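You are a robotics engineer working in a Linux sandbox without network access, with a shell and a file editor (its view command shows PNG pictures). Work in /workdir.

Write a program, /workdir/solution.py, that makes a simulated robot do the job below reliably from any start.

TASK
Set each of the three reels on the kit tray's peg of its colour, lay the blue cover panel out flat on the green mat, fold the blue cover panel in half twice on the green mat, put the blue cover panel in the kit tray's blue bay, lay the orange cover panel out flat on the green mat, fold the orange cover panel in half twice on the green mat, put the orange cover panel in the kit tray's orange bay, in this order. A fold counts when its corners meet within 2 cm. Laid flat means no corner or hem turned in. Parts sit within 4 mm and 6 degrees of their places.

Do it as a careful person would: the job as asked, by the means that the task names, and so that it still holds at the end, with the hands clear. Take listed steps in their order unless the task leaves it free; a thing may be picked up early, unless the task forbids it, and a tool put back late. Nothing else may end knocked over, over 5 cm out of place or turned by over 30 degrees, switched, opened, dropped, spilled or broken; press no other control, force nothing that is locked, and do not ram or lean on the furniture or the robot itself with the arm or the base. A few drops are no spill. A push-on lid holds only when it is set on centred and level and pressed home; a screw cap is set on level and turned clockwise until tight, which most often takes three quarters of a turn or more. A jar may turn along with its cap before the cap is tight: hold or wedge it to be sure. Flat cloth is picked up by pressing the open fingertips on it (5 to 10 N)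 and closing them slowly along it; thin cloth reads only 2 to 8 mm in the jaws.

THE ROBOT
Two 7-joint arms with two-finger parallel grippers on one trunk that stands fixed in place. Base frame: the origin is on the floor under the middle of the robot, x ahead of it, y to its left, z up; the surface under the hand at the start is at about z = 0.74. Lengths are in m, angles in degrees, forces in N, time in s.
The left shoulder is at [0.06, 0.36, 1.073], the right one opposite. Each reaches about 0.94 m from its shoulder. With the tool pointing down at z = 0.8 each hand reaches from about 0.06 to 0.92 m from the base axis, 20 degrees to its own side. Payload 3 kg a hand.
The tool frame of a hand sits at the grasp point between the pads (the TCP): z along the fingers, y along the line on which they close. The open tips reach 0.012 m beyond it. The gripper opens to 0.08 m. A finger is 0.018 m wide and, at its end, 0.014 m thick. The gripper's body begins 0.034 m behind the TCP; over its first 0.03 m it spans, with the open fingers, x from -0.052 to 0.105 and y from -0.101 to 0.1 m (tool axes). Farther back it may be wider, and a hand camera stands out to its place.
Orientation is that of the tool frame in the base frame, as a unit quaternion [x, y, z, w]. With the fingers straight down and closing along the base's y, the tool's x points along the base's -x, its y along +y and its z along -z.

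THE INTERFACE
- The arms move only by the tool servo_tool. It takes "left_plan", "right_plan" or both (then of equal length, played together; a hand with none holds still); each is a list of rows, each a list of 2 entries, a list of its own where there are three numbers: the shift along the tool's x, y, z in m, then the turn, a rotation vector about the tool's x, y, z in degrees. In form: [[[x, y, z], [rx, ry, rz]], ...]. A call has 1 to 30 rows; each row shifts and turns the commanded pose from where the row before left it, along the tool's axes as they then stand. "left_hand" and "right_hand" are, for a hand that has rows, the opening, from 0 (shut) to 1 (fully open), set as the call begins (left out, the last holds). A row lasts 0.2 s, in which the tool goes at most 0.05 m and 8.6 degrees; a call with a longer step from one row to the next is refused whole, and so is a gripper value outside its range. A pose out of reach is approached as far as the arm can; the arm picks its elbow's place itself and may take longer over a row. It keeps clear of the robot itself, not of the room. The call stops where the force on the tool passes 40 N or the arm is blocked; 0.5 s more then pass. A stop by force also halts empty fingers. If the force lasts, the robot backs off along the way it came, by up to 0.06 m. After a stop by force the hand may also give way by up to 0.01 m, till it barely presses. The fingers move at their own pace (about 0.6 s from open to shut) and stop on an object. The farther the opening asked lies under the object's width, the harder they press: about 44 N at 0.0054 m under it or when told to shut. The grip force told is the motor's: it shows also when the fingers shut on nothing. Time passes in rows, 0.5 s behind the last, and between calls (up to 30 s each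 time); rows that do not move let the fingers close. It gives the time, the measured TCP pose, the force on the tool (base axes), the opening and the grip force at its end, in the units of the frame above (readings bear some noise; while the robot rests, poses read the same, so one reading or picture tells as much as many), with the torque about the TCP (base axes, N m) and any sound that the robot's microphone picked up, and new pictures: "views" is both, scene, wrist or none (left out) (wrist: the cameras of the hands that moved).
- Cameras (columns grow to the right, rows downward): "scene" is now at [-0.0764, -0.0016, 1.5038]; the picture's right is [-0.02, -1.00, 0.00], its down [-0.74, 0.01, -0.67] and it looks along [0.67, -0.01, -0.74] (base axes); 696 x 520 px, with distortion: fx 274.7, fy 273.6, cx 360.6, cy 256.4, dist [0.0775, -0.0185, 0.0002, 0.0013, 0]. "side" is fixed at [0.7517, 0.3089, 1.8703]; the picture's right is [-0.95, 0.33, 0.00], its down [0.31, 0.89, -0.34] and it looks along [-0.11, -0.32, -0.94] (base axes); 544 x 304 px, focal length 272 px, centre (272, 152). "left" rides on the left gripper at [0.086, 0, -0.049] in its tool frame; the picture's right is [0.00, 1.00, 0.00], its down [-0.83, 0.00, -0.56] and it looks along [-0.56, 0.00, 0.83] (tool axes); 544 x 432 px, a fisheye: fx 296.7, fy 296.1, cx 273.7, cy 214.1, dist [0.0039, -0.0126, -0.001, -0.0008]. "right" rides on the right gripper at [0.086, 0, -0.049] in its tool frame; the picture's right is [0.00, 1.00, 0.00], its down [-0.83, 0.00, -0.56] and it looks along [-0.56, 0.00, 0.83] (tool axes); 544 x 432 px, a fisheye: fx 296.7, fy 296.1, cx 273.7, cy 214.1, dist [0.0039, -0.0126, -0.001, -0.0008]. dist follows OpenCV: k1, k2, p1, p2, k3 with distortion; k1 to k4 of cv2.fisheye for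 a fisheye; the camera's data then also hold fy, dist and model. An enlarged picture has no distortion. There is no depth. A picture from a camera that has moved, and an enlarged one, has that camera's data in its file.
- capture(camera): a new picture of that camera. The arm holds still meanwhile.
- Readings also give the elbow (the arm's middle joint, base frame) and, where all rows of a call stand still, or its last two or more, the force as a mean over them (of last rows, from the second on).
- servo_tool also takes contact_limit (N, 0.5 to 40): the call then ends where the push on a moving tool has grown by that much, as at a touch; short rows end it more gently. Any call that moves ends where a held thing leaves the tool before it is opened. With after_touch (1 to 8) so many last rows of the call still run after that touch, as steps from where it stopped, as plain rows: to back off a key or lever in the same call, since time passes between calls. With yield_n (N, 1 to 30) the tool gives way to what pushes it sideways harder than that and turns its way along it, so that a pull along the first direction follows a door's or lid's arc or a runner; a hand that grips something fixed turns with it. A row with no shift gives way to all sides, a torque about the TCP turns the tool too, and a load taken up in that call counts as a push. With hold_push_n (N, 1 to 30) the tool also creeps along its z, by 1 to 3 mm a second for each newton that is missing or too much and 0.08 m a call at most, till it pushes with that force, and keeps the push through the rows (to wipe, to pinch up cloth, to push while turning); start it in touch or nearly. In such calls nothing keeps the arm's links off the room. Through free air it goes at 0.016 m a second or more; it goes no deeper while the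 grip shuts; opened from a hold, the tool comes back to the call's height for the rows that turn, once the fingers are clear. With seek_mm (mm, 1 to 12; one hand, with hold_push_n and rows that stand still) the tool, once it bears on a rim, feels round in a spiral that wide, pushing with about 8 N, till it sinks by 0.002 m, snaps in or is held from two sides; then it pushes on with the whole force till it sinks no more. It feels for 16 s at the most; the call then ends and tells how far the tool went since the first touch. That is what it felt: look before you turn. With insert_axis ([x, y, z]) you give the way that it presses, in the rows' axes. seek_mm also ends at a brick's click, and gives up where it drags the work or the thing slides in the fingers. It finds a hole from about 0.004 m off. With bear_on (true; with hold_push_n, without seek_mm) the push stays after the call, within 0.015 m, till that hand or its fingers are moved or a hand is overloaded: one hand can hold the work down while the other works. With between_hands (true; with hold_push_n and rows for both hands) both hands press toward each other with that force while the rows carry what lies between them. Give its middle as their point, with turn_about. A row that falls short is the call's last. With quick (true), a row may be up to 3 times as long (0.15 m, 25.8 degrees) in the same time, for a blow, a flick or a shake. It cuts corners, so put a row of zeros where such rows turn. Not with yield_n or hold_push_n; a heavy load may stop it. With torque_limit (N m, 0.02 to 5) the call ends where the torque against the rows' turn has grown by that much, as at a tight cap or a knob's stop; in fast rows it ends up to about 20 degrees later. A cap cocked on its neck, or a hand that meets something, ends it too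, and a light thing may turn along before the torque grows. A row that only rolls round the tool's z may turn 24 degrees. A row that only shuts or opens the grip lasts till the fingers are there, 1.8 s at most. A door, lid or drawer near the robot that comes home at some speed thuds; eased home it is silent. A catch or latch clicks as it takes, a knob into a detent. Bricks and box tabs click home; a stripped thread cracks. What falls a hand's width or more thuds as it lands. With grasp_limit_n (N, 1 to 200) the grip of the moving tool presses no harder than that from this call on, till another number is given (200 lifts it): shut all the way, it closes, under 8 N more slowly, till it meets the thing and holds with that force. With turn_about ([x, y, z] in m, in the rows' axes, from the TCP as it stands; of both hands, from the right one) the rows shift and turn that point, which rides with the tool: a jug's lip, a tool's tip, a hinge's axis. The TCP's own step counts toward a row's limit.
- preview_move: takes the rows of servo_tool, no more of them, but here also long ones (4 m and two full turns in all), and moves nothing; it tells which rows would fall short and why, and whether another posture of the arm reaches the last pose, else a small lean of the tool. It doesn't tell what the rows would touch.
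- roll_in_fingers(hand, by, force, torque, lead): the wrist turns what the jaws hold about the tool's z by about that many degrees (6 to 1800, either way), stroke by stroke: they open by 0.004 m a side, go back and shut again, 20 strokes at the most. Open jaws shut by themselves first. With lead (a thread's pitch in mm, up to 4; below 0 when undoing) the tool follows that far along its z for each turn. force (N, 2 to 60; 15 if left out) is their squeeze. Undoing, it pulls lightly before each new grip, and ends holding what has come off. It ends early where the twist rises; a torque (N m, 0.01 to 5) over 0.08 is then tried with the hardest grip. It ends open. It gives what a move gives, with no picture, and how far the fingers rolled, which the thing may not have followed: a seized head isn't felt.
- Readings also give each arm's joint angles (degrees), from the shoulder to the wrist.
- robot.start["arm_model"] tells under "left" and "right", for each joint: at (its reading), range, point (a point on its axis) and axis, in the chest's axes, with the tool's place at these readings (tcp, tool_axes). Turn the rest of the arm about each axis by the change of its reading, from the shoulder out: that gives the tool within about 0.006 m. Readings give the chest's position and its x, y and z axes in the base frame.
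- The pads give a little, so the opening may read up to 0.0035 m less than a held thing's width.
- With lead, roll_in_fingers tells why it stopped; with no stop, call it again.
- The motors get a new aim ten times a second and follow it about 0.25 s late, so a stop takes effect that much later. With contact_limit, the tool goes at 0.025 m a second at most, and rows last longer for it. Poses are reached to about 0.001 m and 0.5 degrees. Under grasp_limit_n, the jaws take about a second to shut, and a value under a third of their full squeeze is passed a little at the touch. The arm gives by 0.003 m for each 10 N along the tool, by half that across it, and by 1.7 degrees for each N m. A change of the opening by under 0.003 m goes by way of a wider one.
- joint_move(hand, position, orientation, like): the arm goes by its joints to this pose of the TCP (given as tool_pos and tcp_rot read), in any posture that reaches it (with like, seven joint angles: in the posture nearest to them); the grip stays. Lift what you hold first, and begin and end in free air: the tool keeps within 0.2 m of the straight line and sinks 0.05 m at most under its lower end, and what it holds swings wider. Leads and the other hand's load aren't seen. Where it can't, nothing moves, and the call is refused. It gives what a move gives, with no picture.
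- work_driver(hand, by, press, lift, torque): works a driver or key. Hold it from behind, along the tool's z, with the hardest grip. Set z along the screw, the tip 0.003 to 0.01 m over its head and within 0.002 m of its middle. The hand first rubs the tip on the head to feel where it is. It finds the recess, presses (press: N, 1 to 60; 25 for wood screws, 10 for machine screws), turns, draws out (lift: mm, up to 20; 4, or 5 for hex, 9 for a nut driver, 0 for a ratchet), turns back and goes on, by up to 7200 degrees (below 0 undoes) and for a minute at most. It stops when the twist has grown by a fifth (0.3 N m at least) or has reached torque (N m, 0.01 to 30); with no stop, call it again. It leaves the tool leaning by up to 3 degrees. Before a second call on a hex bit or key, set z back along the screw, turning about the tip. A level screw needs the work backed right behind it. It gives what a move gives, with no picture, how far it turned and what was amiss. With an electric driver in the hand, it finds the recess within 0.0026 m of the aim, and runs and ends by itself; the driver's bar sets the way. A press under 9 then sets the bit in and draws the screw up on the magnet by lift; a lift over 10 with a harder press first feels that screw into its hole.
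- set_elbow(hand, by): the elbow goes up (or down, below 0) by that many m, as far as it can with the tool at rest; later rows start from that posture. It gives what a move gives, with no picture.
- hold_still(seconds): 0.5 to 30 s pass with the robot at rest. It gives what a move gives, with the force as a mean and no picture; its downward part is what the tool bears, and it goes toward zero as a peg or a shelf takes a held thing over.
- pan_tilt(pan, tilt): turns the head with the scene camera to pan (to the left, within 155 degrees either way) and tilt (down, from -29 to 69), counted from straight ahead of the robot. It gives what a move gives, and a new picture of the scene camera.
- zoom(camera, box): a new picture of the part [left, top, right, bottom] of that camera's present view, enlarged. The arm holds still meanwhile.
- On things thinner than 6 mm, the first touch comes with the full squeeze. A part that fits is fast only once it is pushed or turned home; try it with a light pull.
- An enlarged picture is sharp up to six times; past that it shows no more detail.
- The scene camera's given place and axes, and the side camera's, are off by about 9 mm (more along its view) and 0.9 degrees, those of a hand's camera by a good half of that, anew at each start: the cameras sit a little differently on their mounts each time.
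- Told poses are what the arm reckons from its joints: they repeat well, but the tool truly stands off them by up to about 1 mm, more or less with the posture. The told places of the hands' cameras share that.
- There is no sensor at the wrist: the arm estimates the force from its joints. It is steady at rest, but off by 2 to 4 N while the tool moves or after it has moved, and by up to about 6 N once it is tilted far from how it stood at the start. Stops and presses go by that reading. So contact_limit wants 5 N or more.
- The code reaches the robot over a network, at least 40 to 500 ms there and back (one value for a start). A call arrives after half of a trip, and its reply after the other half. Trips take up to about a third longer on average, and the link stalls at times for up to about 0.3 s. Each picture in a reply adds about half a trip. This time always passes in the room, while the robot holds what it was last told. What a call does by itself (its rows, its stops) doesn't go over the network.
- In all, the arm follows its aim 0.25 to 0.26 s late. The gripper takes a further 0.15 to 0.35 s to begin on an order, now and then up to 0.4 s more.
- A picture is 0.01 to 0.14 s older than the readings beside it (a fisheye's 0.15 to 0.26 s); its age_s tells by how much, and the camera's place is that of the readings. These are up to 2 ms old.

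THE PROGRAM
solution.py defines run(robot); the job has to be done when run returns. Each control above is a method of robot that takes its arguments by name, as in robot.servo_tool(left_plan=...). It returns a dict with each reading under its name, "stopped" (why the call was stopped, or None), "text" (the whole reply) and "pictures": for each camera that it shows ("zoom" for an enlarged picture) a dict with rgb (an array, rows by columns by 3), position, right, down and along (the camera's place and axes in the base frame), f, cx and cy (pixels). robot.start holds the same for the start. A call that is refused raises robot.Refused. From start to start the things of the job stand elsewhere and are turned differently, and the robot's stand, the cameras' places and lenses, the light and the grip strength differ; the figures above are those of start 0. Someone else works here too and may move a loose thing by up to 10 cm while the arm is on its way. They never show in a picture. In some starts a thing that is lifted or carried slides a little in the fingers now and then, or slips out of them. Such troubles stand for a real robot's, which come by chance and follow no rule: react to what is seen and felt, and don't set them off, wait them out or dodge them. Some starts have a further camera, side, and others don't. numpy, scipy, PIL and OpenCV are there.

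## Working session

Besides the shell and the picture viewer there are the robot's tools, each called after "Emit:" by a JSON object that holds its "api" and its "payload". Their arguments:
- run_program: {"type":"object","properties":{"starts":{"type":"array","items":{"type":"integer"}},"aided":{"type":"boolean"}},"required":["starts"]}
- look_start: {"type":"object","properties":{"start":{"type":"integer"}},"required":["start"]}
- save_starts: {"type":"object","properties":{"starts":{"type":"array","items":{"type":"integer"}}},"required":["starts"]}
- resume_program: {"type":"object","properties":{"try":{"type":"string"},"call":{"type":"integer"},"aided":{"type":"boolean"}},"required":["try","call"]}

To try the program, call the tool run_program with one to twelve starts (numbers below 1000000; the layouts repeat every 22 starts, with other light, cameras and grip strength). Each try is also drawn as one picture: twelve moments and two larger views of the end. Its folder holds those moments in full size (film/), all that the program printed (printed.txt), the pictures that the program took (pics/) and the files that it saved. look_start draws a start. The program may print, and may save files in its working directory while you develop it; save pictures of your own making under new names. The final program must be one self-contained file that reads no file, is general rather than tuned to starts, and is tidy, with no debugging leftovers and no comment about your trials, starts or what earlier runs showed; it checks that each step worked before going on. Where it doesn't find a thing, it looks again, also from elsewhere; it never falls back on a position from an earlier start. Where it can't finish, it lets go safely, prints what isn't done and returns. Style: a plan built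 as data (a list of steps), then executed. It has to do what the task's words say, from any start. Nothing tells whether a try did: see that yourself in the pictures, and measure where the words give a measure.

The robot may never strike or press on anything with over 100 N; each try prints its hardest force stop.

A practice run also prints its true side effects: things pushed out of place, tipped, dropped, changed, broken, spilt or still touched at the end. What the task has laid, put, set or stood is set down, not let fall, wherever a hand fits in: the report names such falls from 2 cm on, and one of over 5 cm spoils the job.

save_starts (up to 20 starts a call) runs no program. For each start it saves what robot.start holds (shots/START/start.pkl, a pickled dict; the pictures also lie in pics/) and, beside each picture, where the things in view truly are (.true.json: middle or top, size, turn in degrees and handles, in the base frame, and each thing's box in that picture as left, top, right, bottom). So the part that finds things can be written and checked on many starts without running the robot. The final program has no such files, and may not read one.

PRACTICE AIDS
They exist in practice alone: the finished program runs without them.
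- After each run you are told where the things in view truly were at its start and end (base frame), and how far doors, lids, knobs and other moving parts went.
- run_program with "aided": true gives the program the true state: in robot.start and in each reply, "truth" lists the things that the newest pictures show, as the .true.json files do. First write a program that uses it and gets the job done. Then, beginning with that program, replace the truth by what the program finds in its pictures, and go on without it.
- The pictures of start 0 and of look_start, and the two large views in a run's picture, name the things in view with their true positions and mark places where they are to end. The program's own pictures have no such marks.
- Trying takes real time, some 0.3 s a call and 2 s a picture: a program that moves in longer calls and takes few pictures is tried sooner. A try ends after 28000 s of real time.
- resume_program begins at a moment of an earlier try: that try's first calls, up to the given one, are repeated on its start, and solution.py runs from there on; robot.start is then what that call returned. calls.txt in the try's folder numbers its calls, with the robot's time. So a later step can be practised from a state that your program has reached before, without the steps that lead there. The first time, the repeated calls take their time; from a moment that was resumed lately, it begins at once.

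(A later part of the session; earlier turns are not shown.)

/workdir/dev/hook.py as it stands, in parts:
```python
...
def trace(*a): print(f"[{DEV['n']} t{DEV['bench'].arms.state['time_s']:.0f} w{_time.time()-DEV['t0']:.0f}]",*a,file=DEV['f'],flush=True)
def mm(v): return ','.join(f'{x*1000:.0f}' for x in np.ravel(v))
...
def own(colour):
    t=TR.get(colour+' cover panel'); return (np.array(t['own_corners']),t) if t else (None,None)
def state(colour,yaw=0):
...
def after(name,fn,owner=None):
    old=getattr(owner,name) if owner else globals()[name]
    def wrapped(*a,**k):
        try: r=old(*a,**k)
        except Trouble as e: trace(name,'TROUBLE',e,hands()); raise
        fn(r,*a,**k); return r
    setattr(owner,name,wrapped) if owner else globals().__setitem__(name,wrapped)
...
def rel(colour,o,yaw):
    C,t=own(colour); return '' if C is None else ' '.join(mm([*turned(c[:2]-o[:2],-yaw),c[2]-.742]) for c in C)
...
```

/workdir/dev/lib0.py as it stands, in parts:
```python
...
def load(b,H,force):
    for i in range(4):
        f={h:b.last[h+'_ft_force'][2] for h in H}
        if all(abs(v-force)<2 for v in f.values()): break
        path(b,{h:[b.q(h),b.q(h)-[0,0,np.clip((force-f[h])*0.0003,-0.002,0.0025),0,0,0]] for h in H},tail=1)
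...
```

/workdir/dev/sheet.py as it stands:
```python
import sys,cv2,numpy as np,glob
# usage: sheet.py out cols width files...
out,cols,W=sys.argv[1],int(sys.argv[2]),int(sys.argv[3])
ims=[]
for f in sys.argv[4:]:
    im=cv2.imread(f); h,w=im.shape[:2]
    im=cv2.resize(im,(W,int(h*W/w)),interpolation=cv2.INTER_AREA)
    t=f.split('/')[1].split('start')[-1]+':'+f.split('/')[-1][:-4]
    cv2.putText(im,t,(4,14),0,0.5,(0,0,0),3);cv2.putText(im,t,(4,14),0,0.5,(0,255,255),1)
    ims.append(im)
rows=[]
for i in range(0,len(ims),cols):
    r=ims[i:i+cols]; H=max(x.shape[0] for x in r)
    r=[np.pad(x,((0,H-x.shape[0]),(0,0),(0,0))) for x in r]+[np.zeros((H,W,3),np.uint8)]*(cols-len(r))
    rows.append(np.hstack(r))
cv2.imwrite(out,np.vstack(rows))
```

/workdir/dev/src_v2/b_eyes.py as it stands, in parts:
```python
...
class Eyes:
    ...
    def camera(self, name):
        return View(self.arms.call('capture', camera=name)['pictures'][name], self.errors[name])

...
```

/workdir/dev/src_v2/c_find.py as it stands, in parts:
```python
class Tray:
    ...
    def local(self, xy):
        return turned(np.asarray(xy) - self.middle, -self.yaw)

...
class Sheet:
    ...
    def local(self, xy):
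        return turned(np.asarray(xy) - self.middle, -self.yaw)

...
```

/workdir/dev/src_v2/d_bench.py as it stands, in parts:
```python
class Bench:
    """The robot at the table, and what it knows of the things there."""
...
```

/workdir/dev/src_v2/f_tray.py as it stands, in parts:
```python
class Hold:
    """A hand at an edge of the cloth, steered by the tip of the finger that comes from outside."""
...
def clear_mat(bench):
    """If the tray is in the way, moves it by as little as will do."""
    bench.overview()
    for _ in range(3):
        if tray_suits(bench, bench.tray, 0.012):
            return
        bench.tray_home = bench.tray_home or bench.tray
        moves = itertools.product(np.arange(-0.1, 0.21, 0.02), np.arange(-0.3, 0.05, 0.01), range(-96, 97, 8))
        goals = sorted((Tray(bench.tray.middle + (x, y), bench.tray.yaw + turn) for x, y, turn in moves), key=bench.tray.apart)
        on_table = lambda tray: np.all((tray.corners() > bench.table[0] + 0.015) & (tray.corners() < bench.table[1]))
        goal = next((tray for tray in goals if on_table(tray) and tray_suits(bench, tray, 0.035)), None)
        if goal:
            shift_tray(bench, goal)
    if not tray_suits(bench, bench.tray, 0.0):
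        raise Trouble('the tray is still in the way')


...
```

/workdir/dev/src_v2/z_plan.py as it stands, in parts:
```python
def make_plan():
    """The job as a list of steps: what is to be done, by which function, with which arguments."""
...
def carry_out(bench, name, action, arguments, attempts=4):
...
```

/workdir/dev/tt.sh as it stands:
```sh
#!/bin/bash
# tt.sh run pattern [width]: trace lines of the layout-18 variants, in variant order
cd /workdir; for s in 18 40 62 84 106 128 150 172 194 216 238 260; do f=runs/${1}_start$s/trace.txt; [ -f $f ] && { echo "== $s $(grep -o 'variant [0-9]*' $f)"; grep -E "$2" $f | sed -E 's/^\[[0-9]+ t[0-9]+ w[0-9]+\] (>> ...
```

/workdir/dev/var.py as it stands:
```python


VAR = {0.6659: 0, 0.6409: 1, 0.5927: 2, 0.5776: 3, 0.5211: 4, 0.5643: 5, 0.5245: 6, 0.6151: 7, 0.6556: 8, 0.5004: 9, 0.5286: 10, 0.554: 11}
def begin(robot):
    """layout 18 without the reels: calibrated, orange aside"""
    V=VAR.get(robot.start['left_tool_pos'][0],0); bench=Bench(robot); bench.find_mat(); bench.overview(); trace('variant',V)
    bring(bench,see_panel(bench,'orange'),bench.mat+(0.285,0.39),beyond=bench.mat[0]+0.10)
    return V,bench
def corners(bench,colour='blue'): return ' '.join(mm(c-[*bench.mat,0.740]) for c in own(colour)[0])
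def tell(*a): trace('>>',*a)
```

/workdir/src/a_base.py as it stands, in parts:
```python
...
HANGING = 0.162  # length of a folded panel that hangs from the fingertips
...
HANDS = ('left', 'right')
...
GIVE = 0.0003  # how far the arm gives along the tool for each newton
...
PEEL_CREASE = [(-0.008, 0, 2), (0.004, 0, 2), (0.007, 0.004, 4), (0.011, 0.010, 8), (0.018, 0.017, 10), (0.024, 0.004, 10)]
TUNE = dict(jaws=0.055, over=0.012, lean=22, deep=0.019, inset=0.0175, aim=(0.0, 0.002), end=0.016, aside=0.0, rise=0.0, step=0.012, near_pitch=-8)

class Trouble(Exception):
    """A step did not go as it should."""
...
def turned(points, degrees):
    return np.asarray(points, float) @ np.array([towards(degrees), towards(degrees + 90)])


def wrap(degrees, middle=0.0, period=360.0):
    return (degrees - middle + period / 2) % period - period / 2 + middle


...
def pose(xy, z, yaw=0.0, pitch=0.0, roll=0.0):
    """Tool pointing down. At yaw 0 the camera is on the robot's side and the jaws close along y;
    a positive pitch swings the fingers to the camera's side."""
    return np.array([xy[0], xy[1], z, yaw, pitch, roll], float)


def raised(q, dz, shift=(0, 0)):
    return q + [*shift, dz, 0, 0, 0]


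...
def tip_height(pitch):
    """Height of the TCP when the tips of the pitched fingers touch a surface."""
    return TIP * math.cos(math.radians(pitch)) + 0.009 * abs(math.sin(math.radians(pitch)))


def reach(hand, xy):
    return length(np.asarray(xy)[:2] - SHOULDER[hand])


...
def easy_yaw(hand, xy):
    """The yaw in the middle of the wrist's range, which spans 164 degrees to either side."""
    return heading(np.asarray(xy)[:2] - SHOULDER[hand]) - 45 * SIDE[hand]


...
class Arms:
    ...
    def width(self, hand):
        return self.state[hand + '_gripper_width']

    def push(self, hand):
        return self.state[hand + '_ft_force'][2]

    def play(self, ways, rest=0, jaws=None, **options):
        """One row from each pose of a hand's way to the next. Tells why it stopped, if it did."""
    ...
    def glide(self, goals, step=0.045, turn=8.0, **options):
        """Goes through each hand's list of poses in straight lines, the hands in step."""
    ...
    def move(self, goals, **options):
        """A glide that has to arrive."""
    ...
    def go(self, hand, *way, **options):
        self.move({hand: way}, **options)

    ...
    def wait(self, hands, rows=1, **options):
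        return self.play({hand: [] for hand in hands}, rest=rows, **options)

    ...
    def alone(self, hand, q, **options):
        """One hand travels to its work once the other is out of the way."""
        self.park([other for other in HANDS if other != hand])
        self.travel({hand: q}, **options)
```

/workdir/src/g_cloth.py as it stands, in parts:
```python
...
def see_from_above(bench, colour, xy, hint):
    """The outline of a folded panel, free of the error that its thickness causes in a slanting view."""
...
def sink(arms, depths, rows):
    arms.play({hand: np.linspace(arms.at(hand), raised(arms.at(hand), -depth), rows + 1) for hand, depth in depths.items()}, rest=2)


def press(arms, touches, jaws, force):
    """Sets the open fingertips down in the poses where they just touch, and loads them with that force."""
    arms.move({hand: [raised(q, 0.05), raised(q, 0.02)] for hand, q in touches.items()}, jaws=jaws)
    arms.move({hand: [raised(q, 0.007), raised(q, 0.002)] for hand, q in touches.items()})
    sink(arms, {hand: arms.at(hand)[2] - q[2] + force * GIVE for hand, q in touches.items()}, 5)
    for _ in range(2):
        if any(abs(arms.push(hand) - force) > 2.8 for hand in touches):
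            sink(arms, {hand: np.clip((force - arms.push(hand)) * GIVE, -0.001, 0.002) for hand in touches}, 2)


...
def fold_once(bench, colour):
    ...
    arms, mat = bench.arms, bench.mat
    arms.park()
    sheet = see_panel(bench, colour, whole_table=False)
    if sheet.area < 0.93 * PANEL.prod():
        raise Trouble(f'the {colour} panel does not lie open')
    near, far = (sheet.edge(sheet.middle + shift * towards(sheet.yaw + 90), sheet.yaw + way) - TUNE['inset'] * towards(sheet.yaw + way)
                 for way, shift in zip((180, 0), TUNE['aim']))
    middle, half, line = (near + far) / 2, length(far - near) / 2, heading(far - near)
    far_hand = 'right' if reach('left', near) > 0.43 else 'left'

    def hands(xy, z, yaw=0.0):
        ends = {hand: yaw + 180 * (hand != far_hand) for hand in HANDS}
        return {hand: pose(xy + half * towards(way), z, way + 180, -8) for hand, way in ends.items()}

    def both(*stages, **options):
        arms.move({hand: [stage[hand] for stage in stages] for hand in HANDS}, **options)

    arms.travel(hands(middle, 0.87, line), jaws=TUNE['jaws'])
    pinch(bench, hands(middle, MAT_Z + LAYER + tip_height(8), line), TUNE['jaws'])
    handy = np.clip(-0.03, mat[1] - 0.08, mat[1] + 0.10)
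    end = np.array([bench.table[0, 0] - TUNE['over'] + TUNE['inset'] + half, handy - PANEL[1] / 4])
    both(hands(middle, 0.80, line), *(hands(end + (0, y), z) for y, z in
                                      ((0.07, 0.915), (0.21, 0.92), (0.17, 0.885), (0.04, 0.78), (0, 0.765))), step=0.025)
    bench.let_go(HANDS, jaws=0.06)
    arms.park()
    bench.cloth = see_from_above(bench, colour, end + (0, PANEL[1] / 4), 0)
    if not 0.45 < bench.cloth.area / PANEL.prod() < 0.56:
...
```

Emit:
{"api": "run_program", "payload": {"starts": [18,40,62,84,106,128], "aided": true}}

```text
start 18: the program ran to its end; ended at 203 s after 117 calls; force stops 0; side effects: none; picture: runs/070_start18/film.png
truly, at the start (base frame, m): kit tray middle [0.573, -0.461, 0.775], turned 93.0 degrees; orange thread reel middle [0.721, -0.237, 0.765], turned -95.0 degrees; blue thread reel middle [0.789, -0.08, 0.765], turned 156.0 degrees; elastic reel middle [0.707, -0.064, 0.757], turned -94.0 degrees; blue cover panel middle [0.401, 0.231, 0.738], its own corners [[0.272, 0.398, 0.693], [0.281, 0.058, 0.713], [0.547, 0.068, 0.742], [0.524, 0.409, 0.741]], 98% lying open; green mat top [0.49, -0.085, 0.742], turned -90.0 degrees; kit tray's blue bay top [0.688, -0.454, 0.744], turned 93.0 degrees; orange cover panel middle [0.664, 0.266, 0.741], its own corners [[0.789, 0.074, 0.74], [0.827, 0.413, 0.74], [0.548, 0.452, 0.741], [0.51, 0.113, 0.743]], 100% lying open; kit tray's orange bay top [0.458, -0.467, 0.744], turned 93.0 degrees
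truly, at the end (base frame, m): kit tray middle [0.573, -0.461, 0.775], turned 93.0 degrees; orange thread reel middle [0.721, -0.237, 0.765], turned -95.0 degrees; blue thread reel middle [0.789, -0.08, 0.765], turned 156.0 degrees; elastic reel middle [0.707, -0.064, 0.757], turned -94.0 degrees; blue cover panel middle [0.669, -0.453, 0.75], its own corners [[0.757, -0.374, 0.744], [0.738, -0.371, 0.747], [0.656, -0.349, 0.744], [0.645, -0.348, 0.753]], 30% lying open; green mat top [0.49, -0.085, 0.742], turned -90.0 degrees; kit tray's blue bay top [0.688, -0.454, 0.744], turned 93.0 degrees; orange cover panel middle [0.77, 0.305, 0.74], its own corners [[0.922, 0.133, 0.74], [0.909, 0.474, 0.74], [0.627, 0.471, 0.741], [0.64, 0.13, 0.74]], 100% lying open; kit tray's orange bay top [0.458, -0.467, 0.744], turned 93.0 degrees
truly, parts that move: top grey cabinet drawer slides from 0 (shut) to 315 (open) mm: 0 at the start, 0 to 0 on the way, 0 at the end

start 40: the program ran to its end; ended at 184 s after 110 calls; force stops 0; side effects: sk blue is still touched; picture: runs/070_start40/film.png
truly, at the start (base frame, m): kit tray middle [0.573, -0.461, 0.775], turned 93.0 degrees; orange thread reel middle [0.721, -0.237, 0.765], turned -95.0 degrees; blue thread reel middle [0.789, -0.08, 0.765], turned 156.0 degrees; elastic reel middle [0.707, -0.064, 0.757], turned -94.0 degrees; blue cover panel middle [0.401, 0.231, 0.738], its own corners [[0.272, 0.398, 0.693], [0.281, 0.058, 0.713], [0.547, 0.068, 0.742], [0.524, 0.409, 0.741]], 98% lying open; green mat top [0.49, -0.085, 0.742], turned -90.0 degrees; kit tray's blue bay top [0.688, -0.454, 0.744], turned 93.0 degrees; orange cover panel middle [0.664, 0.266, 0.741], its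 own corners [[0.789, 0.074, 0.74], [0.827, 0.413, 0.74], [0.548, 0.452, 0.741], [0.51, 0.113, 0.743]], 100% lying open; kit tray's orange bay top [0.458, -0.467, 0.744], turned 93.0 degrees
truly, at the end (base frame, m): kit tray middle [0.573, -0.461, 0.775], turned 93.0 degrees; orange thread reel middle [0.721, -0.237, 0.765], turned -95.0 degrees; blue thread reel middle [0.789, -0.08, 0.765], turned 156.0 degrees; elastic reel middle [0.707, -0.064, 0.757], turned -94.0 degrees; blue cover panel middle [0.527, -0.417, 1.059], its own corners [[0.503, -0.338, 1.02], [0.501, -0.34, 1.024], [0.512, -0.47, 0.922], [0.5, -0.465, 0.931]], 14% lying open; green mat top [0.49, -0.085, 0.742], turned -90.0 degrees; kit tray's blue bay top [0.688, -0.454, 0.744], turned 93.0 degrees; orange cover panel middle [0.771, 0.303, 0.74], its own corners [[0.922, 0.131, 0.74], [0.911, 0.472, 0.74], [0.629, 0.47, 0.741], [0.64, 0.13, 0.74]], 100% lying open; kit tray's orange bay top [0.458, -0.467, 0.744], turned 93.0 degrees
truly, parts that move: top grey cabinet drawer slides from 0 (shut) to 315 (open) mm: 0 at the start, 0 to 0 on the way, 0 at the end

start 62: the program crashed; ended at 137 s after 81 calls; force stops 0; side effects: sk blue is still touched; picture: runs/070_start62/film.png
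truly, at the start (base frame, m): kit tray middle [0.573, -0.461, 0.775], turned 93.0 degrees; orange thread reel middle [0.721, -0.237, 0.765], turned -95.0 degrees; blue thread reel middle [0.789, -0.08, 0.765], turned 156.0 degrees; elastic reel middle [0.707, -0.064, 0.757], turned -94.0 degrees; blue cover panel middle [0.401, 0.231, 0.738], its own corners [[0.272, 0.398, 0.693], [0.281, 0.058, 0.713], [0.547, 0.068, 0.742], [0.524, 0.409, 0.741]], 98% lying open; green mat top [0.49, -0.085, 0.742], turned -90.0 degrees; kit tray's blue bay top [0.688, -0.454, 0.744], turned 93.0 degrees; orange cover panel middle [0.664, 0.266, 0.741], its own corners [[0.789, 0.074, 0.74], [0.827, 0.413, 0.74], [0.548, 0.452, 0.741], [0.51, 0.113, 0.743]], 100% lying open; kit tray's orange bay top [0.458, -0.467, 0.744], turned 93.0 degrees
truly, at the end (base frame, m): kit tray middle [0.573, -0.461, 0.775], turned 93.0 degrees; orange thread reel middle [0.721, -0.237, 0.765], turned -95.0 degrees; blue thread reel middle [0.789, -0.08, 0.765], turned 156.0 degrees; elastic reel middle [0.707, -0.064, 0.757], turned -94.0 degrees; blue cover panel middle [0.499, 0.46, 0.997], its own corners [[0.476, 0.457, 1.164], [0.475, 0.458, 1.157], [0.479, 0.546, 0.896], [0.491, 0.571, 0.912]], 10% lying open; green mat top [0.49, -0.085, 0.742], turned -90.0 degrees; kit tray's blue bay top [0.688, -0.454, 0.744], turned 93.0 degrees; orange cover panel middle [0.771, 0.306, 0.74], its own corners [[0.922, 0.133, 0.74], [0.911, 0.474, 0.74], [0.629, 0.472, 0.741], [0.64, 0.132, 0.74]], 100% lying open; kit tray's orange bay top [0.458, -0.467, 0.744], turned 93.0 degrees
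truly, parts that move: top grey cabinet drawer slides from 0 (shut) to 315 (open) mm: 0 at the start, 0 to 0 on the way, 0 at the end
ll last):
  File "solution.py", line 1256, in run
    lay_flat(bench,'blue'); fold_once(bench,'blue'); shot(bench,[],'laid'); fold_again(bench,'blue'); shot(bench,[],'packet'); stow(bench,'blue')
                                                                            ~~~~~~~~~~^^^^^^^^^^^^^^
  File "solution.py", line 1078, in fold_again
    both(*stages, step=TUNE['step'])
    ~~~~^^^^^^^^^^^^^^^^^^^^^^^^^^^^
  File "solution.py", line 1073, in both
    arms.move({hand: [hold.pose(share * ends[hand] + along, up, lean, aside=aside * min(1, 1.3 * share)) for share, along, up, lean in stages]
    ~~~~~~~~~^^^^^^^^^^^^^^^^^^^^^^^^^^^^^^^^^^^^^^^^^^^^^^^^^^^^^^^^^^^^^^^^^^^^^^^^^^^^^^^^^^^^^^^^^^^^^^^^^^^^^^^^^^^^^^^^^^^^^^^^^^^^^^^^^
               for hand, hold in holds.items()}, rest=1, **options)
               ^^^^^^^^^^^^^^^^^^^^^^^^^^^^^^^^^^^^^^^^^^^^^^^^^^^^
  File "solution.py", line 1221, in _move2
    try: _move(self,goals,**k)
         ~~~~~^^^^^^^^^^^^^^^^
  File "solution.py", line 187, in move
    raise Trouble(f'the {hand} hand fell short of {np.round(way[-1], 3)}')
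<run_path>.Trouble: the right hand fell short of [  0.381  -0.117   0.844  90.    -13.      5.   ]

During handling of the above exception, another exception occurred:

Traceback (most recent call last):
  File "solution.py", line 1257, in run
    except Trouble as t: tell('trouble',t); arms.park(); bench.eyes.head(*bench.table); tell(state('blue'))
                                            ~~~~~~~~~^^
  File "solution.py", line 230, in park
    self.travel({hand: goals[hand] for hand in hands if length(self.at(hand)[:3] - goals[hand][:3]) > 0.05})
    ~~~~~~~~~~~^^^^^^^^^^^^^^^^^^^^^^^^^^^^^^^^^^^^^^^^^^^^^^^^^^^^^^^^^^^^^^^^^^^^^^^^^^^^^^^^^^^^^^^^^^^^^
  File "solution.py", line 225, in travel
    self.go(hand, q)
    ~~~~~~~^^^^^^^^^
  File "solution.py", line 190, in go
    self.move({hand: way}, **options)
    ~~~~~~~~~^^^^^^^^^^^^^^^^^^^^^^^^
  File "solution.py", line 1221, in _move2
    try: _move(self,goals,**k)
         ~~~~~^^^^^^^^^^^^^^^^
  File "solution.py", line 187, in move
    raise Trouble(f'the {hand} hand fell short of {np.round(way[-1], 3)}')
<run_path>.Trouble: the left hand fell short of [  0.48    0.464   1.15  -45.      0.      0.   ]

start 84: the program ran to its end; ended at 210 s after 116 calls; force stops 0; side effects: none; picture: runs/070_start84/film.png
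truly, at the start (base frame, m): kit tray middle [0.573, -0.461, 0.775], turned 93.0 degrees; orange thread reel middle [0.721, -0.237, 0.765], turned -95.0 degrees; blue thread reel middle [0.789, -0.08, 0.765], turned 156.0 degrees; elastic reel middle [0.707, -0.064, 0.757], turned -94.0 degrees; blue cover panel middle [0.401, 0.231, 0.738], its own corners [[0.272, 0.398, 0.693], [0.281, 0.058, 0.713], [0.547, 0.068, 0.742], [0.524, 0.409, 0.741]], 98% lying open; green mat top [0.49, -0.085, 0.742], turned -90.0 degrees; kit tray's blue bay top [0.688, -0.454, 0.744], turned 93.0 degrees; orange cover panel middle [0.664, 0.266, 0.741], its own corners [[0.789, 0.074, 0.74], [0.827, 0.413, 0.74], [0.548, 0.452, 0.741], [0.51, 0.113, 0.743]], 100% lying open; kit tray's orange bay top [0.458, -0.467, 0.744], turned 93.0 degrees
truly, at the end (base frame, m): kit tray middle [0.573, -0.461, 0.775], turned 93.0 degrees; orange thread reel middle [0.721, -0.237, 0.765], turned -95.0 degrees; blue thread reel middle [0.789, -0.08, 0.765], turned 156.0 degrees; elastic reel middle [0.707, -0.064, 0.757], turned -94.0 degrees; blue cover panel middle [0.668, -0.453, 0.757], its own corners [[0.755, -0.378, 0.744], [0.724, -0.37, 0.744], [0.657, -0.366, 0.746], [0.657, -0.363, 0.751]], 27% lying open; green mat top [0.49, -0.085, 0.742], turned -90.0 degrees; kit tray's blue bay top [0.688, -0.454, 0.744], turned 93.0 degrees; orange cover panel middle [0.77, 0.304, 0.74], its own corners [[0.921, 0.131, 0.74], [0.91, 0.473, 0.74], [0.628, 0.471, 0.741], [0.639, 0.131, 0.74]], 100% lying open; kit tray's orange bay top [0.458, -0.467, 0.744], turned 93.0 degrees
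truly, parts that move: top grey cabinet drawer slides from 0 (shut) to 315 (open) mm: 0 at the start, 0 to 0 on the way, 0 at the end

start 106: the program ran to its end; ended at 124 s after 57 calls; force stops 1, the hardest at 40 N; side effects: none; picture: runs/070_start106/film.png
truly, at the start (base frame, m): kit tray middle [0.573, -0.461, 0.775], turned 93.0 degrees; orange thread reel middle [0.721, -0.237, 0.765], turned -95.0 degrees; blue thread reel middle [0.789, -0.08, 0.765], turned 156.0 degrees; elastic reel middle [0.707, -0.064, 0.757], turned -94.0 degrees; blue cover panel middle [0.401, 0.231, 0.738], its own corners [[0.272, 0.398, 0.693], [0.281, 0.058, 0.713], [0.547, 0.068, 0.742], [0.524, 0.409, 0.741]], 98% lying open; green mat top [0.49, -0.085, 0.742], turned -90.0 degrees; kit tray's blue bay top [0.688, -0.454, 0.744], turned 93.0 degrees; orange cover panel middle [0.664, 0.266, 0.741], its own corners [[0.789, 0.074, 0.74], [0.827, 0.413, 0.74], [0.548, 0.452, 0.741], [0.51, 0.113, 0.743]], 100% lying open; kit tray's orange bay top [0.458, -0.467, 0.744], turned 93.0 degrees
truly, at the end (base frame, m): kit tray middle [0.573, -0.461, 0.775], turned 93.0 degrees; orange thread reel middle [0.721, -0.237, 0.765], turned -95.0 degrees; blue thread reel middle [0.789, -0.08, 0.765], turned 156.0 degrees; elastic reel middle [0.707, -0.064, 0.757], turned -94.0 degrees; blue cover panel middle [0.497, -0.085, 0.742], its own corners [[0.35, 0.09, 0.742], [0.353, -0.249, 0.742], [0.635, -0.256, 0.742], [0.632, 0.086, 0.744]], 100% lying open; green mat top [0.49, -0.085, 0.742], turned -90.0 degrees; kit tray's blue bay top [0.688, -0.454, 0.744], turned 93.0 degrees; orange cover panel middle [0.771, 0.305, 0.74],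 its own corners [[0.922, 0.132, 0.74], [0.911, 0.474, 0.74], [0.629, 0.472, 0.741], [0.64, 0.132, 0.74]], 100% lying open; kit tray's orange bay top [0.458, -0.467, 0.744], turned 93.0 degrees
truly, parts that move: top grey cabinet drawer slides from 0 (shut) to 315 (open) mm: 0 at the start, 0 to 0 on the way, 0 at the end

start 128: the program crashed; ended at 141 s after 80 calls; force stops 0; side effects: sk blue is still touched; picture: runs/070_start128/film.png
truly, at the start (base frame, m): kit tray middle [0.573, -0.461, 0.775], turned 93.0 degrees; orange thread reel middle [0.721, -0.237, 0.765], turned -95.0 degrees; blue thread reel middle [0.789, -0.08, 0.765], turned 156.0 degrees; elastic reel middle [0.707, -0.064, 0.757], turned -94.0 degrees; blue cover panel middle [0.401, 0.231, 0.738], its own corners [[0.272, 0.398, 0.693], [0.281, 0.058, 0.713], [0.547, 0.068, 0.742], [0.524, 0.409, 0.741]], 98% lying open; green mat top [0.49, -0.085, 0.742], turned -90.0 degrees; kit tray's blue bay top [0.688, -0.454, 0.744], turned 93.0 degrees; orange cover panel middle [0.664, 0.266, 0.741], its own corners [[0.789, 0.074, 0.74], [0.827, 0.413, 0.74], [0.548, 0.452, 0.741], [0.51, 0.113, 0.743]], 100% lying open; kit tray's orange bay top [0.458, -0.467, 0.744], turned 93.0 degrees
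truly, at the end (base frame, m): kit tray middle [0.573, -0.461, 0.775], turned 93.0 degrees; orange thread reel middle [0.721, -0.237, 0.765], turned -95.0 degrees; blue thread reel middle [0.789, -0.08, 0.765], turned 156.0 degrees; elastic reel middle [0.707, -0.064, 0.757], turned -94.0 degrees; blue cover panel middle [0.497, 0.462, 0.988], its own corners [[0.49, 0.446, 1.155], [0.487, 0.449, 1.15], [0.503, 0.547, 0.898], [0.536, 0.561, 0.911]], 12% lying open; green mat top [0.49, -0.085, 0.742], turned -90.0 degrees; kit tray's blue bay top [0.688, -0.454, 0.744], turned 93.0 degrees; orange cover panel middle [0.771, 0.305, 0.74], its own corners [[0.92, 0.13, 0.74], [0.913, 0.472, 0.74], [0.631, 0.473, 0.741], [0.638, 0.133, 0.74]], 100% lying open; kit tray's orange bay top [0.458, -0.467, 0.744], turned 93.0 degrees
truly, parts that move: top grey cabinet drawer slides from 0 (shut) to 315 (open) mm: 0 at the start, 0 to 0 on the way, 0 at the end
ll last):
  File "solution.py", line 1256, in run
    lay_flat(bench,'blue'); fold_once(bench,'blue'); shot(bench,[],'laid'); fold_again(bench,'blue'); shot(bench,[],'packet'); stow(bench,'blue')
                                                                            ~~~~~~~~~~^^^^^^^^^^^^^^
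  File "solution.py", line 1078, in fold_again
    both(*stages, step=TUNE['step'])
    ~~~~^^^^^^^^^^^^^^^^^^^^^^^^^^^^
  File "solution.py", line 1073, in both
    arms.move({hand: [hold.pose(share * ends[hand] + along, up, lean, aside=aside * min(1, 1.3 * share)) for share, along, up, lean in stages]
    ~~~~~~~~~^^^^^^^^^^^^^^^^^^^^^^^^^^^^^^^^^^^^^^^^^^^^^^^^^^^^^^^^^^^^^^^^^^^^^^^^^^^^^^^^^^^^^^^^^^^^^^^^^^^^^^^^^^^^^^^^^^^^^^^^^^^^^^^^^
               for hand, hold in holds.items()}, rest=1, **options)
               ^^^^^^^^^^^^^^^^^^^^^^^^^^^^^^^^^^^^^^^^^^^^^^^^^^^^
  File "solution.py", line 1221, in _move2
    try: _move(self,goals,**k)
         ~~~~~^^^^^^^^^^^^^^^^
  File "solution.py", line 187, in move
    raise Trouble(f'the {hand} hand fell short of {np.round(way[-1], 3)}')
<run_path>.Trouble: the right hand fell short of [  0.381  -0.115   0.844  90.    -13.      5.   ]

During handling of the above exception, another exception occurred:

Traceback (most recent call last):
  File "solution.py", line 1257, in run
    except Trouble as t: tell('trouble',t); arms.park(); bench.eyes.head(*bench.table); tell(state('blue'))
                                            ~~~~~~~~~^^
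  File "solution.py", line 230, in park
    self.travel({hand: goals[hand] for hand in hands if length(self.at(hand)[:3] - goals[hand][:3]) > 0.05})
    ~~~~~~~~~~~^^^^^^^^^^^^^^^^^^^^^^^^^^^^^^^^^^^^^^^^^^^^^^^^^^^^^^^^^^^^^^^^^^^^^^^^^^^^^^^^^^^^^^^^^^^^^
  File "solution.py", line 225, in travel
    self.go(hand, q)
    ~~~~~~~^^^^^^^^^
  File "solution.py", line 190, in go
    self.move({hand: way}, **options)
    ~~~~~~~~~^^^^^^^^^^^^^^^^^^^^^^^^
  File "solution.py", line 1221, in _move2
    try: _move(self,goals,**k)
         ~~~~~^^^^^^^^^^^^^^^^
  File "solution.py", line 187, in move
    raise Trouble(f'the {hand} hand fell short of {np.round(way[-1], 3)}')
<run_path>.Trouble: the left hand fell short of [  0.48    0.466   1.15  -45.      0.      0.   ]
```

```bash
cd /workdir; dev/tt.sh 070 "above blue|risen|shut|overh|trouble|STOP|SHORT|peel" 200 | sed -E 's/ y-?[0-9]+ r0\.[0-9]+//g; s/above blue @[^|]*\|//'
```

```text
== 18 variant 0
 H near -7,5 far -7,0 ang 0.6 top12
risen l:-153,105,36 F1 w79.9 r:-153,-31,37 F-0 w79.9 | -3,125,31 5,118,23 264,126,0 257,126,3
shut l:-190,105,21 F0 w1.9 r:-190,-32,21 F-2 w1.6 | -6,125,34 -2,120,24 262,127,0 256,126,2
overhangs 12,20
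 Q MAX 25 14,1,0 4,-4,4 -6,1,0 -11,2,1 top22
 Q MAX 25 14,1,0 4,-4,4 -6,1,0 -11,2,1 top22
peel r:13,-24,18 F3 w1.6 | 182,-72,0 183,-54,3 175,-56,0 175,-51,1
 H near -19,-2 far 11,2 ang 165.0 top43
== 40 variant 1
 H near -6,5 far -7,0 ang 0.4 top12
risen l:-153,107,36 F-2 w79.6 r:-154,-29,36 F0 w79.8 | 0,126,33 1,120,26 269,125,0 262,125,2
shut l:-189,107,22 F5 w1.9 r:-191,-29,20 F1 w1.8 | -3,124,30 0,119,21 264,128,0 258,127,2
overhangs 7,17
 Q MAX 21 12,-0,0 2,-5,2 -5,3,0 -9,2,1 top22
 Q MAX 21 12,-0,0 2,-5,2 -5,3,0 -9,2,1 top22
peel r:14,-22,19 F3 w1.9 | 169,-78,0 170,-62,2 176,-57,0 175,-53,1
trouble the right hand fell short of [ 5.11000e-01  1.30000e-02  9.95000e-01 -3.63023e+02  2.00000e+01
== 62 variant 2
 H near -7,5 far -6,-1 ang 0.6 top13
risen l:-160,103,41 F-0 w80.2 r:-159,-30,41 F-2 w80.2 | -8,122,37 -5,119,26 264,126,0 258,125,2
shut l:-193,104,19 F1 w1.9 r:-192,-31,19 F0 w1.9 | -10,125,32 -5,120,23 264,126,0 258,126,2
overhangs 12,22
trouble the right hand fell short of [  0.381  -0.117   0.844  90.    -13.      5.   ]
STOP travel ght hand): the held thing left the tool; the commanded pose is now th r:-114,-14,119 F0 w0.0
== 84 variant 3
 H near -8,5 far -7,-1 ang 0.0 top12
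risen l:-153,108,36 F-2 w79.8 r:-154,-27,36 F0 w79.8 | -0,127,36 1,122,25 266,125,2 259,123,7
shut l:-190,109,21 F-0 w2.1 r:-190,-27,21 F0 w1.8 | -5,125,35 -1,121,24 262,124,2 255,122,7
overhangs 11,20
 Q MAX 28 15,1,0 4,-4,3 -7,1,0 -13,1,1 top20
 Q MAX 28 15,1,0 4,-4,3 -7,1,0 -13,1,1 top20
peel r:17,-24,19 F2 w1.8 | 180,-71,0 181,-53,2 172,-53,0 173,-47,1
 H near -31,6 far 0,-3 ang 176.6 top58
== 106 variant 4
STOP sink row 3 (left hand): the force on the tool passed its limit at 40 N (th l:-115,6,15 F3 w41.0 r:136,2,15 F0 w41.0
trouble the fingers did not get hold of the cloth
== 128 variant 5
 H near -7,5 far -7,0 ang 0.8 top12
risen l:-159,104,42 F-0 w79.8 r:-160,-29,42 F1 w79.6 | -7,118,39 -3,115,28 265,124,0 258,124,2
shut l:-192,106,19 F0 w2.1 r:-193,-31,20 F2 w1.8 | -10,122,32 -4,118,23 265,124,0 258,124,2
overhangs 11,20
trouble the right hand fell short of [  0.381  -0.115   0.844  90.    -13.      5.   ]
STOP travel ght hand): the held thing left the tool; the commanded pose is now th r:-113,-13,119 F2 w0.0
```

```bash
cd /workdir
grep MOVE runs/070_start62/trace.txt | head -1 | cut -c1-900; grep -E "MOVE|trail" runs/070_start40/trace.txt | cut -c1-900; ls runs/070_start18/my_*; rm -f dev/s.png; python3 dev/sheet.py dev/s.png 3 520 $(ls runs/070_start18/my_*shot*.png runs/070_start18/my_*above*.png runs/070_start18/my_*peeled*.png| sort)
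```

```text
[78 t133 w311] MOVE the right hand fell short of [  0.381  -0.117   0.844  90.    -13.      5.   ] l:-112,94,103 y-94 r0.47 F0 w1.9 r:-112,-19,104 y94 r0.41 F0 w1.9 time_s: 132.6 left_tool_pos: [0.3783, 0.0084, 0.8449] left_tcp_rot: [0.731, 0.675, -0.026, 0.095] left_ft_force: [1.1, 1.8, 0.5] left_moment: [-0.36, 0.24, -0.21] left_gripper_width: 0.0019 left_grasp_force: 26.7 left_joint angles: [17.1, 13.2, 26.9, 148.9, -14.2, 8.8, -38.0] left_elbow: [0.187, 0.2822, 1.364] right_tool_pos: [0.3788, -0.1047, 0.8459] right_tcp_rot: [0.729, -0.677, -0.025, -0.095] right_ft_force: [0. [([-44.4, -75.6, 95.3, 152.8, 99.5, 72.7, -113.7], [-0.102, -0.0862, 1.1441]), ([17.1, 13.2, 26.9, 148.9, -14.2, 8.8, -38.0], [0.187, 0.2822, 1.364])]
[91 t159 w389] trail out-87 y3 p20 s0
[108 t181 w466] MOVE the right hand fell short of [ 5.11000e-01  1.30000e-02  9.95000e-01 -3.63023e+02  2.00000e+01
runs/070_start18/my_003_calibrate.png
runs/070_start18/my_004_calibrate.png
runs/070_start18/my_006_calibrate.png
runs/070_start18/my_009_calibrate.png
runs/070_start18/my_011_calibrate.png
runs/070_start18/my_014_overview.png
runs/070_start18/my_015_see_panel.png
runs/070_start18/my_023_see_panel.png
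runs/070_start18/my_024_see_panel.png
runs/070_start18/my_032_see_panel.png
runs/070_start18/my_040_see_panel.png
runs/070_start18/my_041_see_panel.png
runs/070_start18/my_042_see_panel.png
runs/070_start18/my_052_pinch.png
runs/070_start18/my_053_pinch.png
runs/070_start18/my_054_pinch.png
runs/070_start18/my_062_see_from_above.png
runs/070_start18/my_068_shot.png
runs/070_start18/my_069_shot.png
runs/070_start18/my_075_shot.png
runs/070_start18/my_076_shot.png
runs/070_start18/my_088_see_from_above.png
runs/070_start18/my_090_overview.png
runs/070_start18/my_092_see_from_above.png
runs/070_start18/my_108__peeled.png
runs/070_start18/my_117_see_from_above.png
```

View /workdir/dev/s.png

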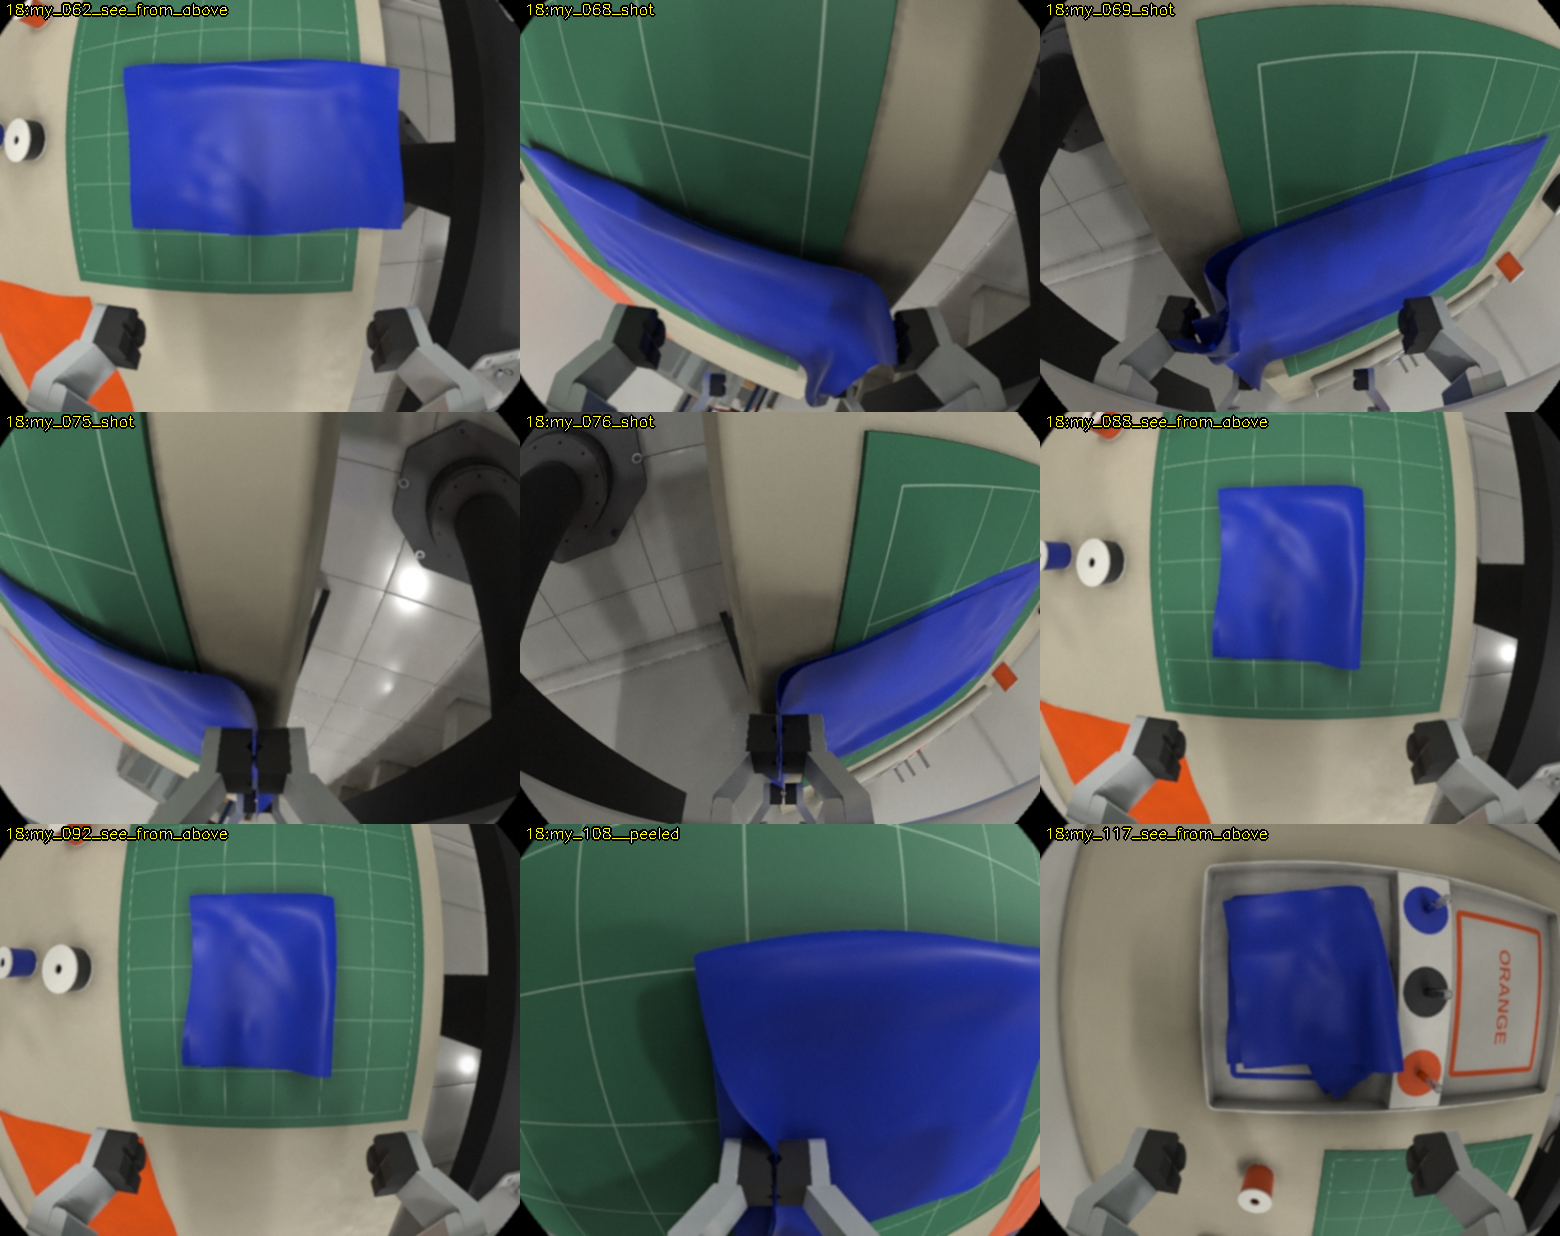

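```bash
cd /workdir && python3 - <<'E'
p='/workdir/src/a_base.py'; s=open(p).read()
s=s.replace("TUNE = dict(jaws=0.055,","TUNE = dict(pitch=8, jaws=0.039,").replace("end=0.016,","end=0.032,")
open(p,'w').write(s)
p='/workdir/src/g_cloth.py'; s=open(p).read()
s=s.replace("z, way + 180, -8) for","z, way + 180, -TUNE['pitch']) for").replace("LAYER + tip_height(8), line)","LAYER + tip_height(TUNE['pitch']), line)")
s=s.replace("    far_hand = 'right' if reach('left', near) > 0.43 else 'left'\n","    far_hand = 'right' if reach('left', near) > 0.43 else 'left'\n")
s=s.replace("""    arms.play({hand: np.linspace(arms.at(hand), raised(arms.at(hand), -depth), rows + 1) for hand, depth in depths.items()}, rest=2)
""","""    return arms.play({hand: np.linspace(arms.at(hand), raised(arms.at(hand), -depth), rows + 1) for hand, depth in depths.items()}, rest=2)
""")
s=s.replace("""    arms.move({hand: [raised(q, 0.007), raised(q, 0.002)] for hand, q in touches.items()})
    sink(arms, {hand: arms.at(hand)[2] - q[2] + force * GIVE for hand, q in touches.items()}, 5)
    for _ in range(2):
        if any(abs(arms.push(hand) - force) > 2.8 for hand in touches):
            sink(arms, {hand: np.clip((force - arms.push(hand)) * GIVE, -0.001, 0.002) for hand in touches}, 2)
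""","""    for _ in range(3):
        arms.move({hand: [raised(q, 0.007), raised(q, 0.002)] for hand, q in touches.items()})
        stopped = sink(arms, {hand: arms.at(hand)[2] - q[2] + force * GIVE for hand, q in touches.items()}, 5)
        for _ in range(2):
            if not stopped and any(abs(arms.push(hand) - force) > 2.8 for hand in touches):
                stopped = sink(arms, {hand: np.clip((force - arms.push(hand)) * GIVE, -0.001, 0.002) for hand in touches}, 2)
        if not stopped:
            return
    raise Trouble('the fingertips do not come to rest on the cloth')
""")
open(p,'w').write(s)
import pickle
V={pickle.load(open(f'/workdir/shots/{n}/start.pkl','rb'))['left_tool_pos'][0]:n for n in list(range(24))+[40,62,84,106,128,150,172,194,216,238,260]}
assert len(V)==35
open('/workdir/dev/num.py','w').write(f"\n\nSTART = {V}\n"+'''def number(robot): return START.get(robot.start['left_tool_pos'][0],0)
def joints(): a=DEV['bench'].arms; return ' '.join(f"{h[0]}{np.round(a.state[h+'_joint angles']).astype(int).tolist()}".replace(' ','') for h in HANDS)
def shot(bench,hands_,tag):
    for hd in hands_: bench.eyes.camera(hd)
    tell(tag,hands(),'|',rel(DEV['colour'],np.array([bench.table[0,0],bench.mat[1]]),0))
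_shut=shut_on
def shut_on(bench,holds,spot,jaws):
    if len(holds)==2: tell('risen',joints())
    _shut(bench,holds,spot,jaws)
    if len(holds)==2: shot(bench,['left'],'shut')
_pinch=pinch
def pinch(bench,touches,*a):
    before=own(DEV['colour'])[0]; _pinch(bench,touches,*a)
    bench.eyes.camera('left'); C,t=own(DEV['colour'])
    tell('gather',' '.join(mm(d[:2]) for d in C-before),'top',mm(t['top_z']-.742))
after('take_hem',lambda r,b,h,o: tell('overhangs',mm(list(o.values()))))
''')
E
cat > dev/y8.py <<'E'


WAYS=[[(-8,1.2,5),(10,1.2,5),(13,5,6),(17,11,8),(24,18,10),(28,7,10)],
      [(-8,1.2,5),(10,1.2,5),(13,5,8),(17,10,14),(24,14,22)],
      [(-8,1.2,5),(16,1.2,5),(19,6,8),(24,12,14),(30,9,18)],
      [(-8,1.2,5),(8,1.2,5),(11,6,8),(16,14,14),(25,22,22)],
      [(-8,1.2,5),(25,1.2,5),(32,5,10)],
      [(-8,1.2,5),(12,1.2,5),(16,6,10),(24,14,20),(34,16,24),(36,7,20)]]
def cycle(bench,k):
    arms=bench.arms; packet=bench.cloth; way=[(a/1000,u/1000,l) for a,u,l in WAYS[k]]
    middle=packet.middle+turned((packet.local(packet.rim)[:,0].max()-packet.size[0]/2,0),packet.yaw)
    edge=packet.edge(middle,packet.yaw-90); hold=Hold(edge,packet.yaw+90,wrap(packet.yaw,easy_yaw('right',edge),180),0)
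    q=hold.pose(*way[0],0.08); arms.alone('right',raised(q,0.11),jaws=0.08); press(arms,{'right':q},0.08,3); sunk=arms.at('right')[2]-q[2]
    arms.glide({'right':[raised(hold.pose(*s,0.08),sunk*(s[1]<0.002)) for s in way[1:]]},step=0.004,turn=4,rest=1); bench.eyes.camera('right')
    shut_on(bench,{'right':hold},way[-1],0.08); w=[arms.width('right')]; bench.eyes.camera('right')
    arms.go('right',hold.pose(0.064,0.046,0),step=0.02,rest=2,jaws=0,grasp_limit_n=4); w.append(arms.width('right')); bench.eyes.camera('right')
    arms.go('right',hold.pose(0.144,HANGING+0.006,0),hold.pose(0.144,HANGING+0.05,0),step=0.025,rest=2,jaws=0,grasp_limit_n=200); bench.eyes.camera('scene')
    C=own('blue')[0]; hang=mm(arms.at('right')[2]-C[:,2])
    at=hold.pose; arms.go('right',at(HANGING+0.03,HANGING+0.03),at(HANGING,HANGING+0.008),at(HANGING-0.04,HANGING-0.02),at(0.03,0.04),at(0.008,0.008),step=0.018,rest=1)
    arms.wait(['right'],1,jaws=0.01); bench.picked.clear(); arms.go('right',at(0.004,0.012),at(-0.008,0.03),step=0.008,jaws=0.03)
    bench.cloth=see_from_above(bench,'blue',packet.middle,0); tell(f'cycle way {k} sunk {sunk*1000:.1f} w {w[0]*1000:.1f} {w[1]*1000:.1f} hang {hang}',state('blue'))

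def run(robot):
    N=number(robot); V=[1,2,6,0,10,4,9,3,12,13,18,5].index(N); bench=Bench(robot); TUNE.update(pitch=[8,15][V%2]); tell('N',N,'V',V,TUNE['pitch'])
    for name,action,args in make_plan()[:8]:
        if not carry_out(bench,name,action,args,1 if action is fold_again else 3) and 'reel' not in name: return
    try:
        for c in range(3):
            cycle(bench,(V+2*c+V//6)%6); C=own('blue')[0]
            if np.linalg.norm(C[:,None]-C[None],axis=2).max()>0.04: break
    except Trouble as t: tell('trouble',t)
E
cat > dev/ta.sh <<'E'
#!/bin/bash
# ta.sh run pattern [width]: trace lines of all starts of a run
cd /workdir; for f in $(ls -v runs/${1}_start*/trace.txt); do echo "== $(dirname $f | sed 's/.*start//')"; grep -E "$2" $f | sed -E 's/^\[[0-9]+ t[0-9]+ w[0-9]+\] (>> )?//; s/ y-?[0-9]+ r0/ r0/g; s/above (blue|orange) @[^|]*\|//' | cut -c1-${3:-170}; done
E
chmod +x dev/ta.sh; dev/build.sh dev/hook.py dev/var.py dev/num.py dev/y8.py
```

```text
1287 solution.py
```

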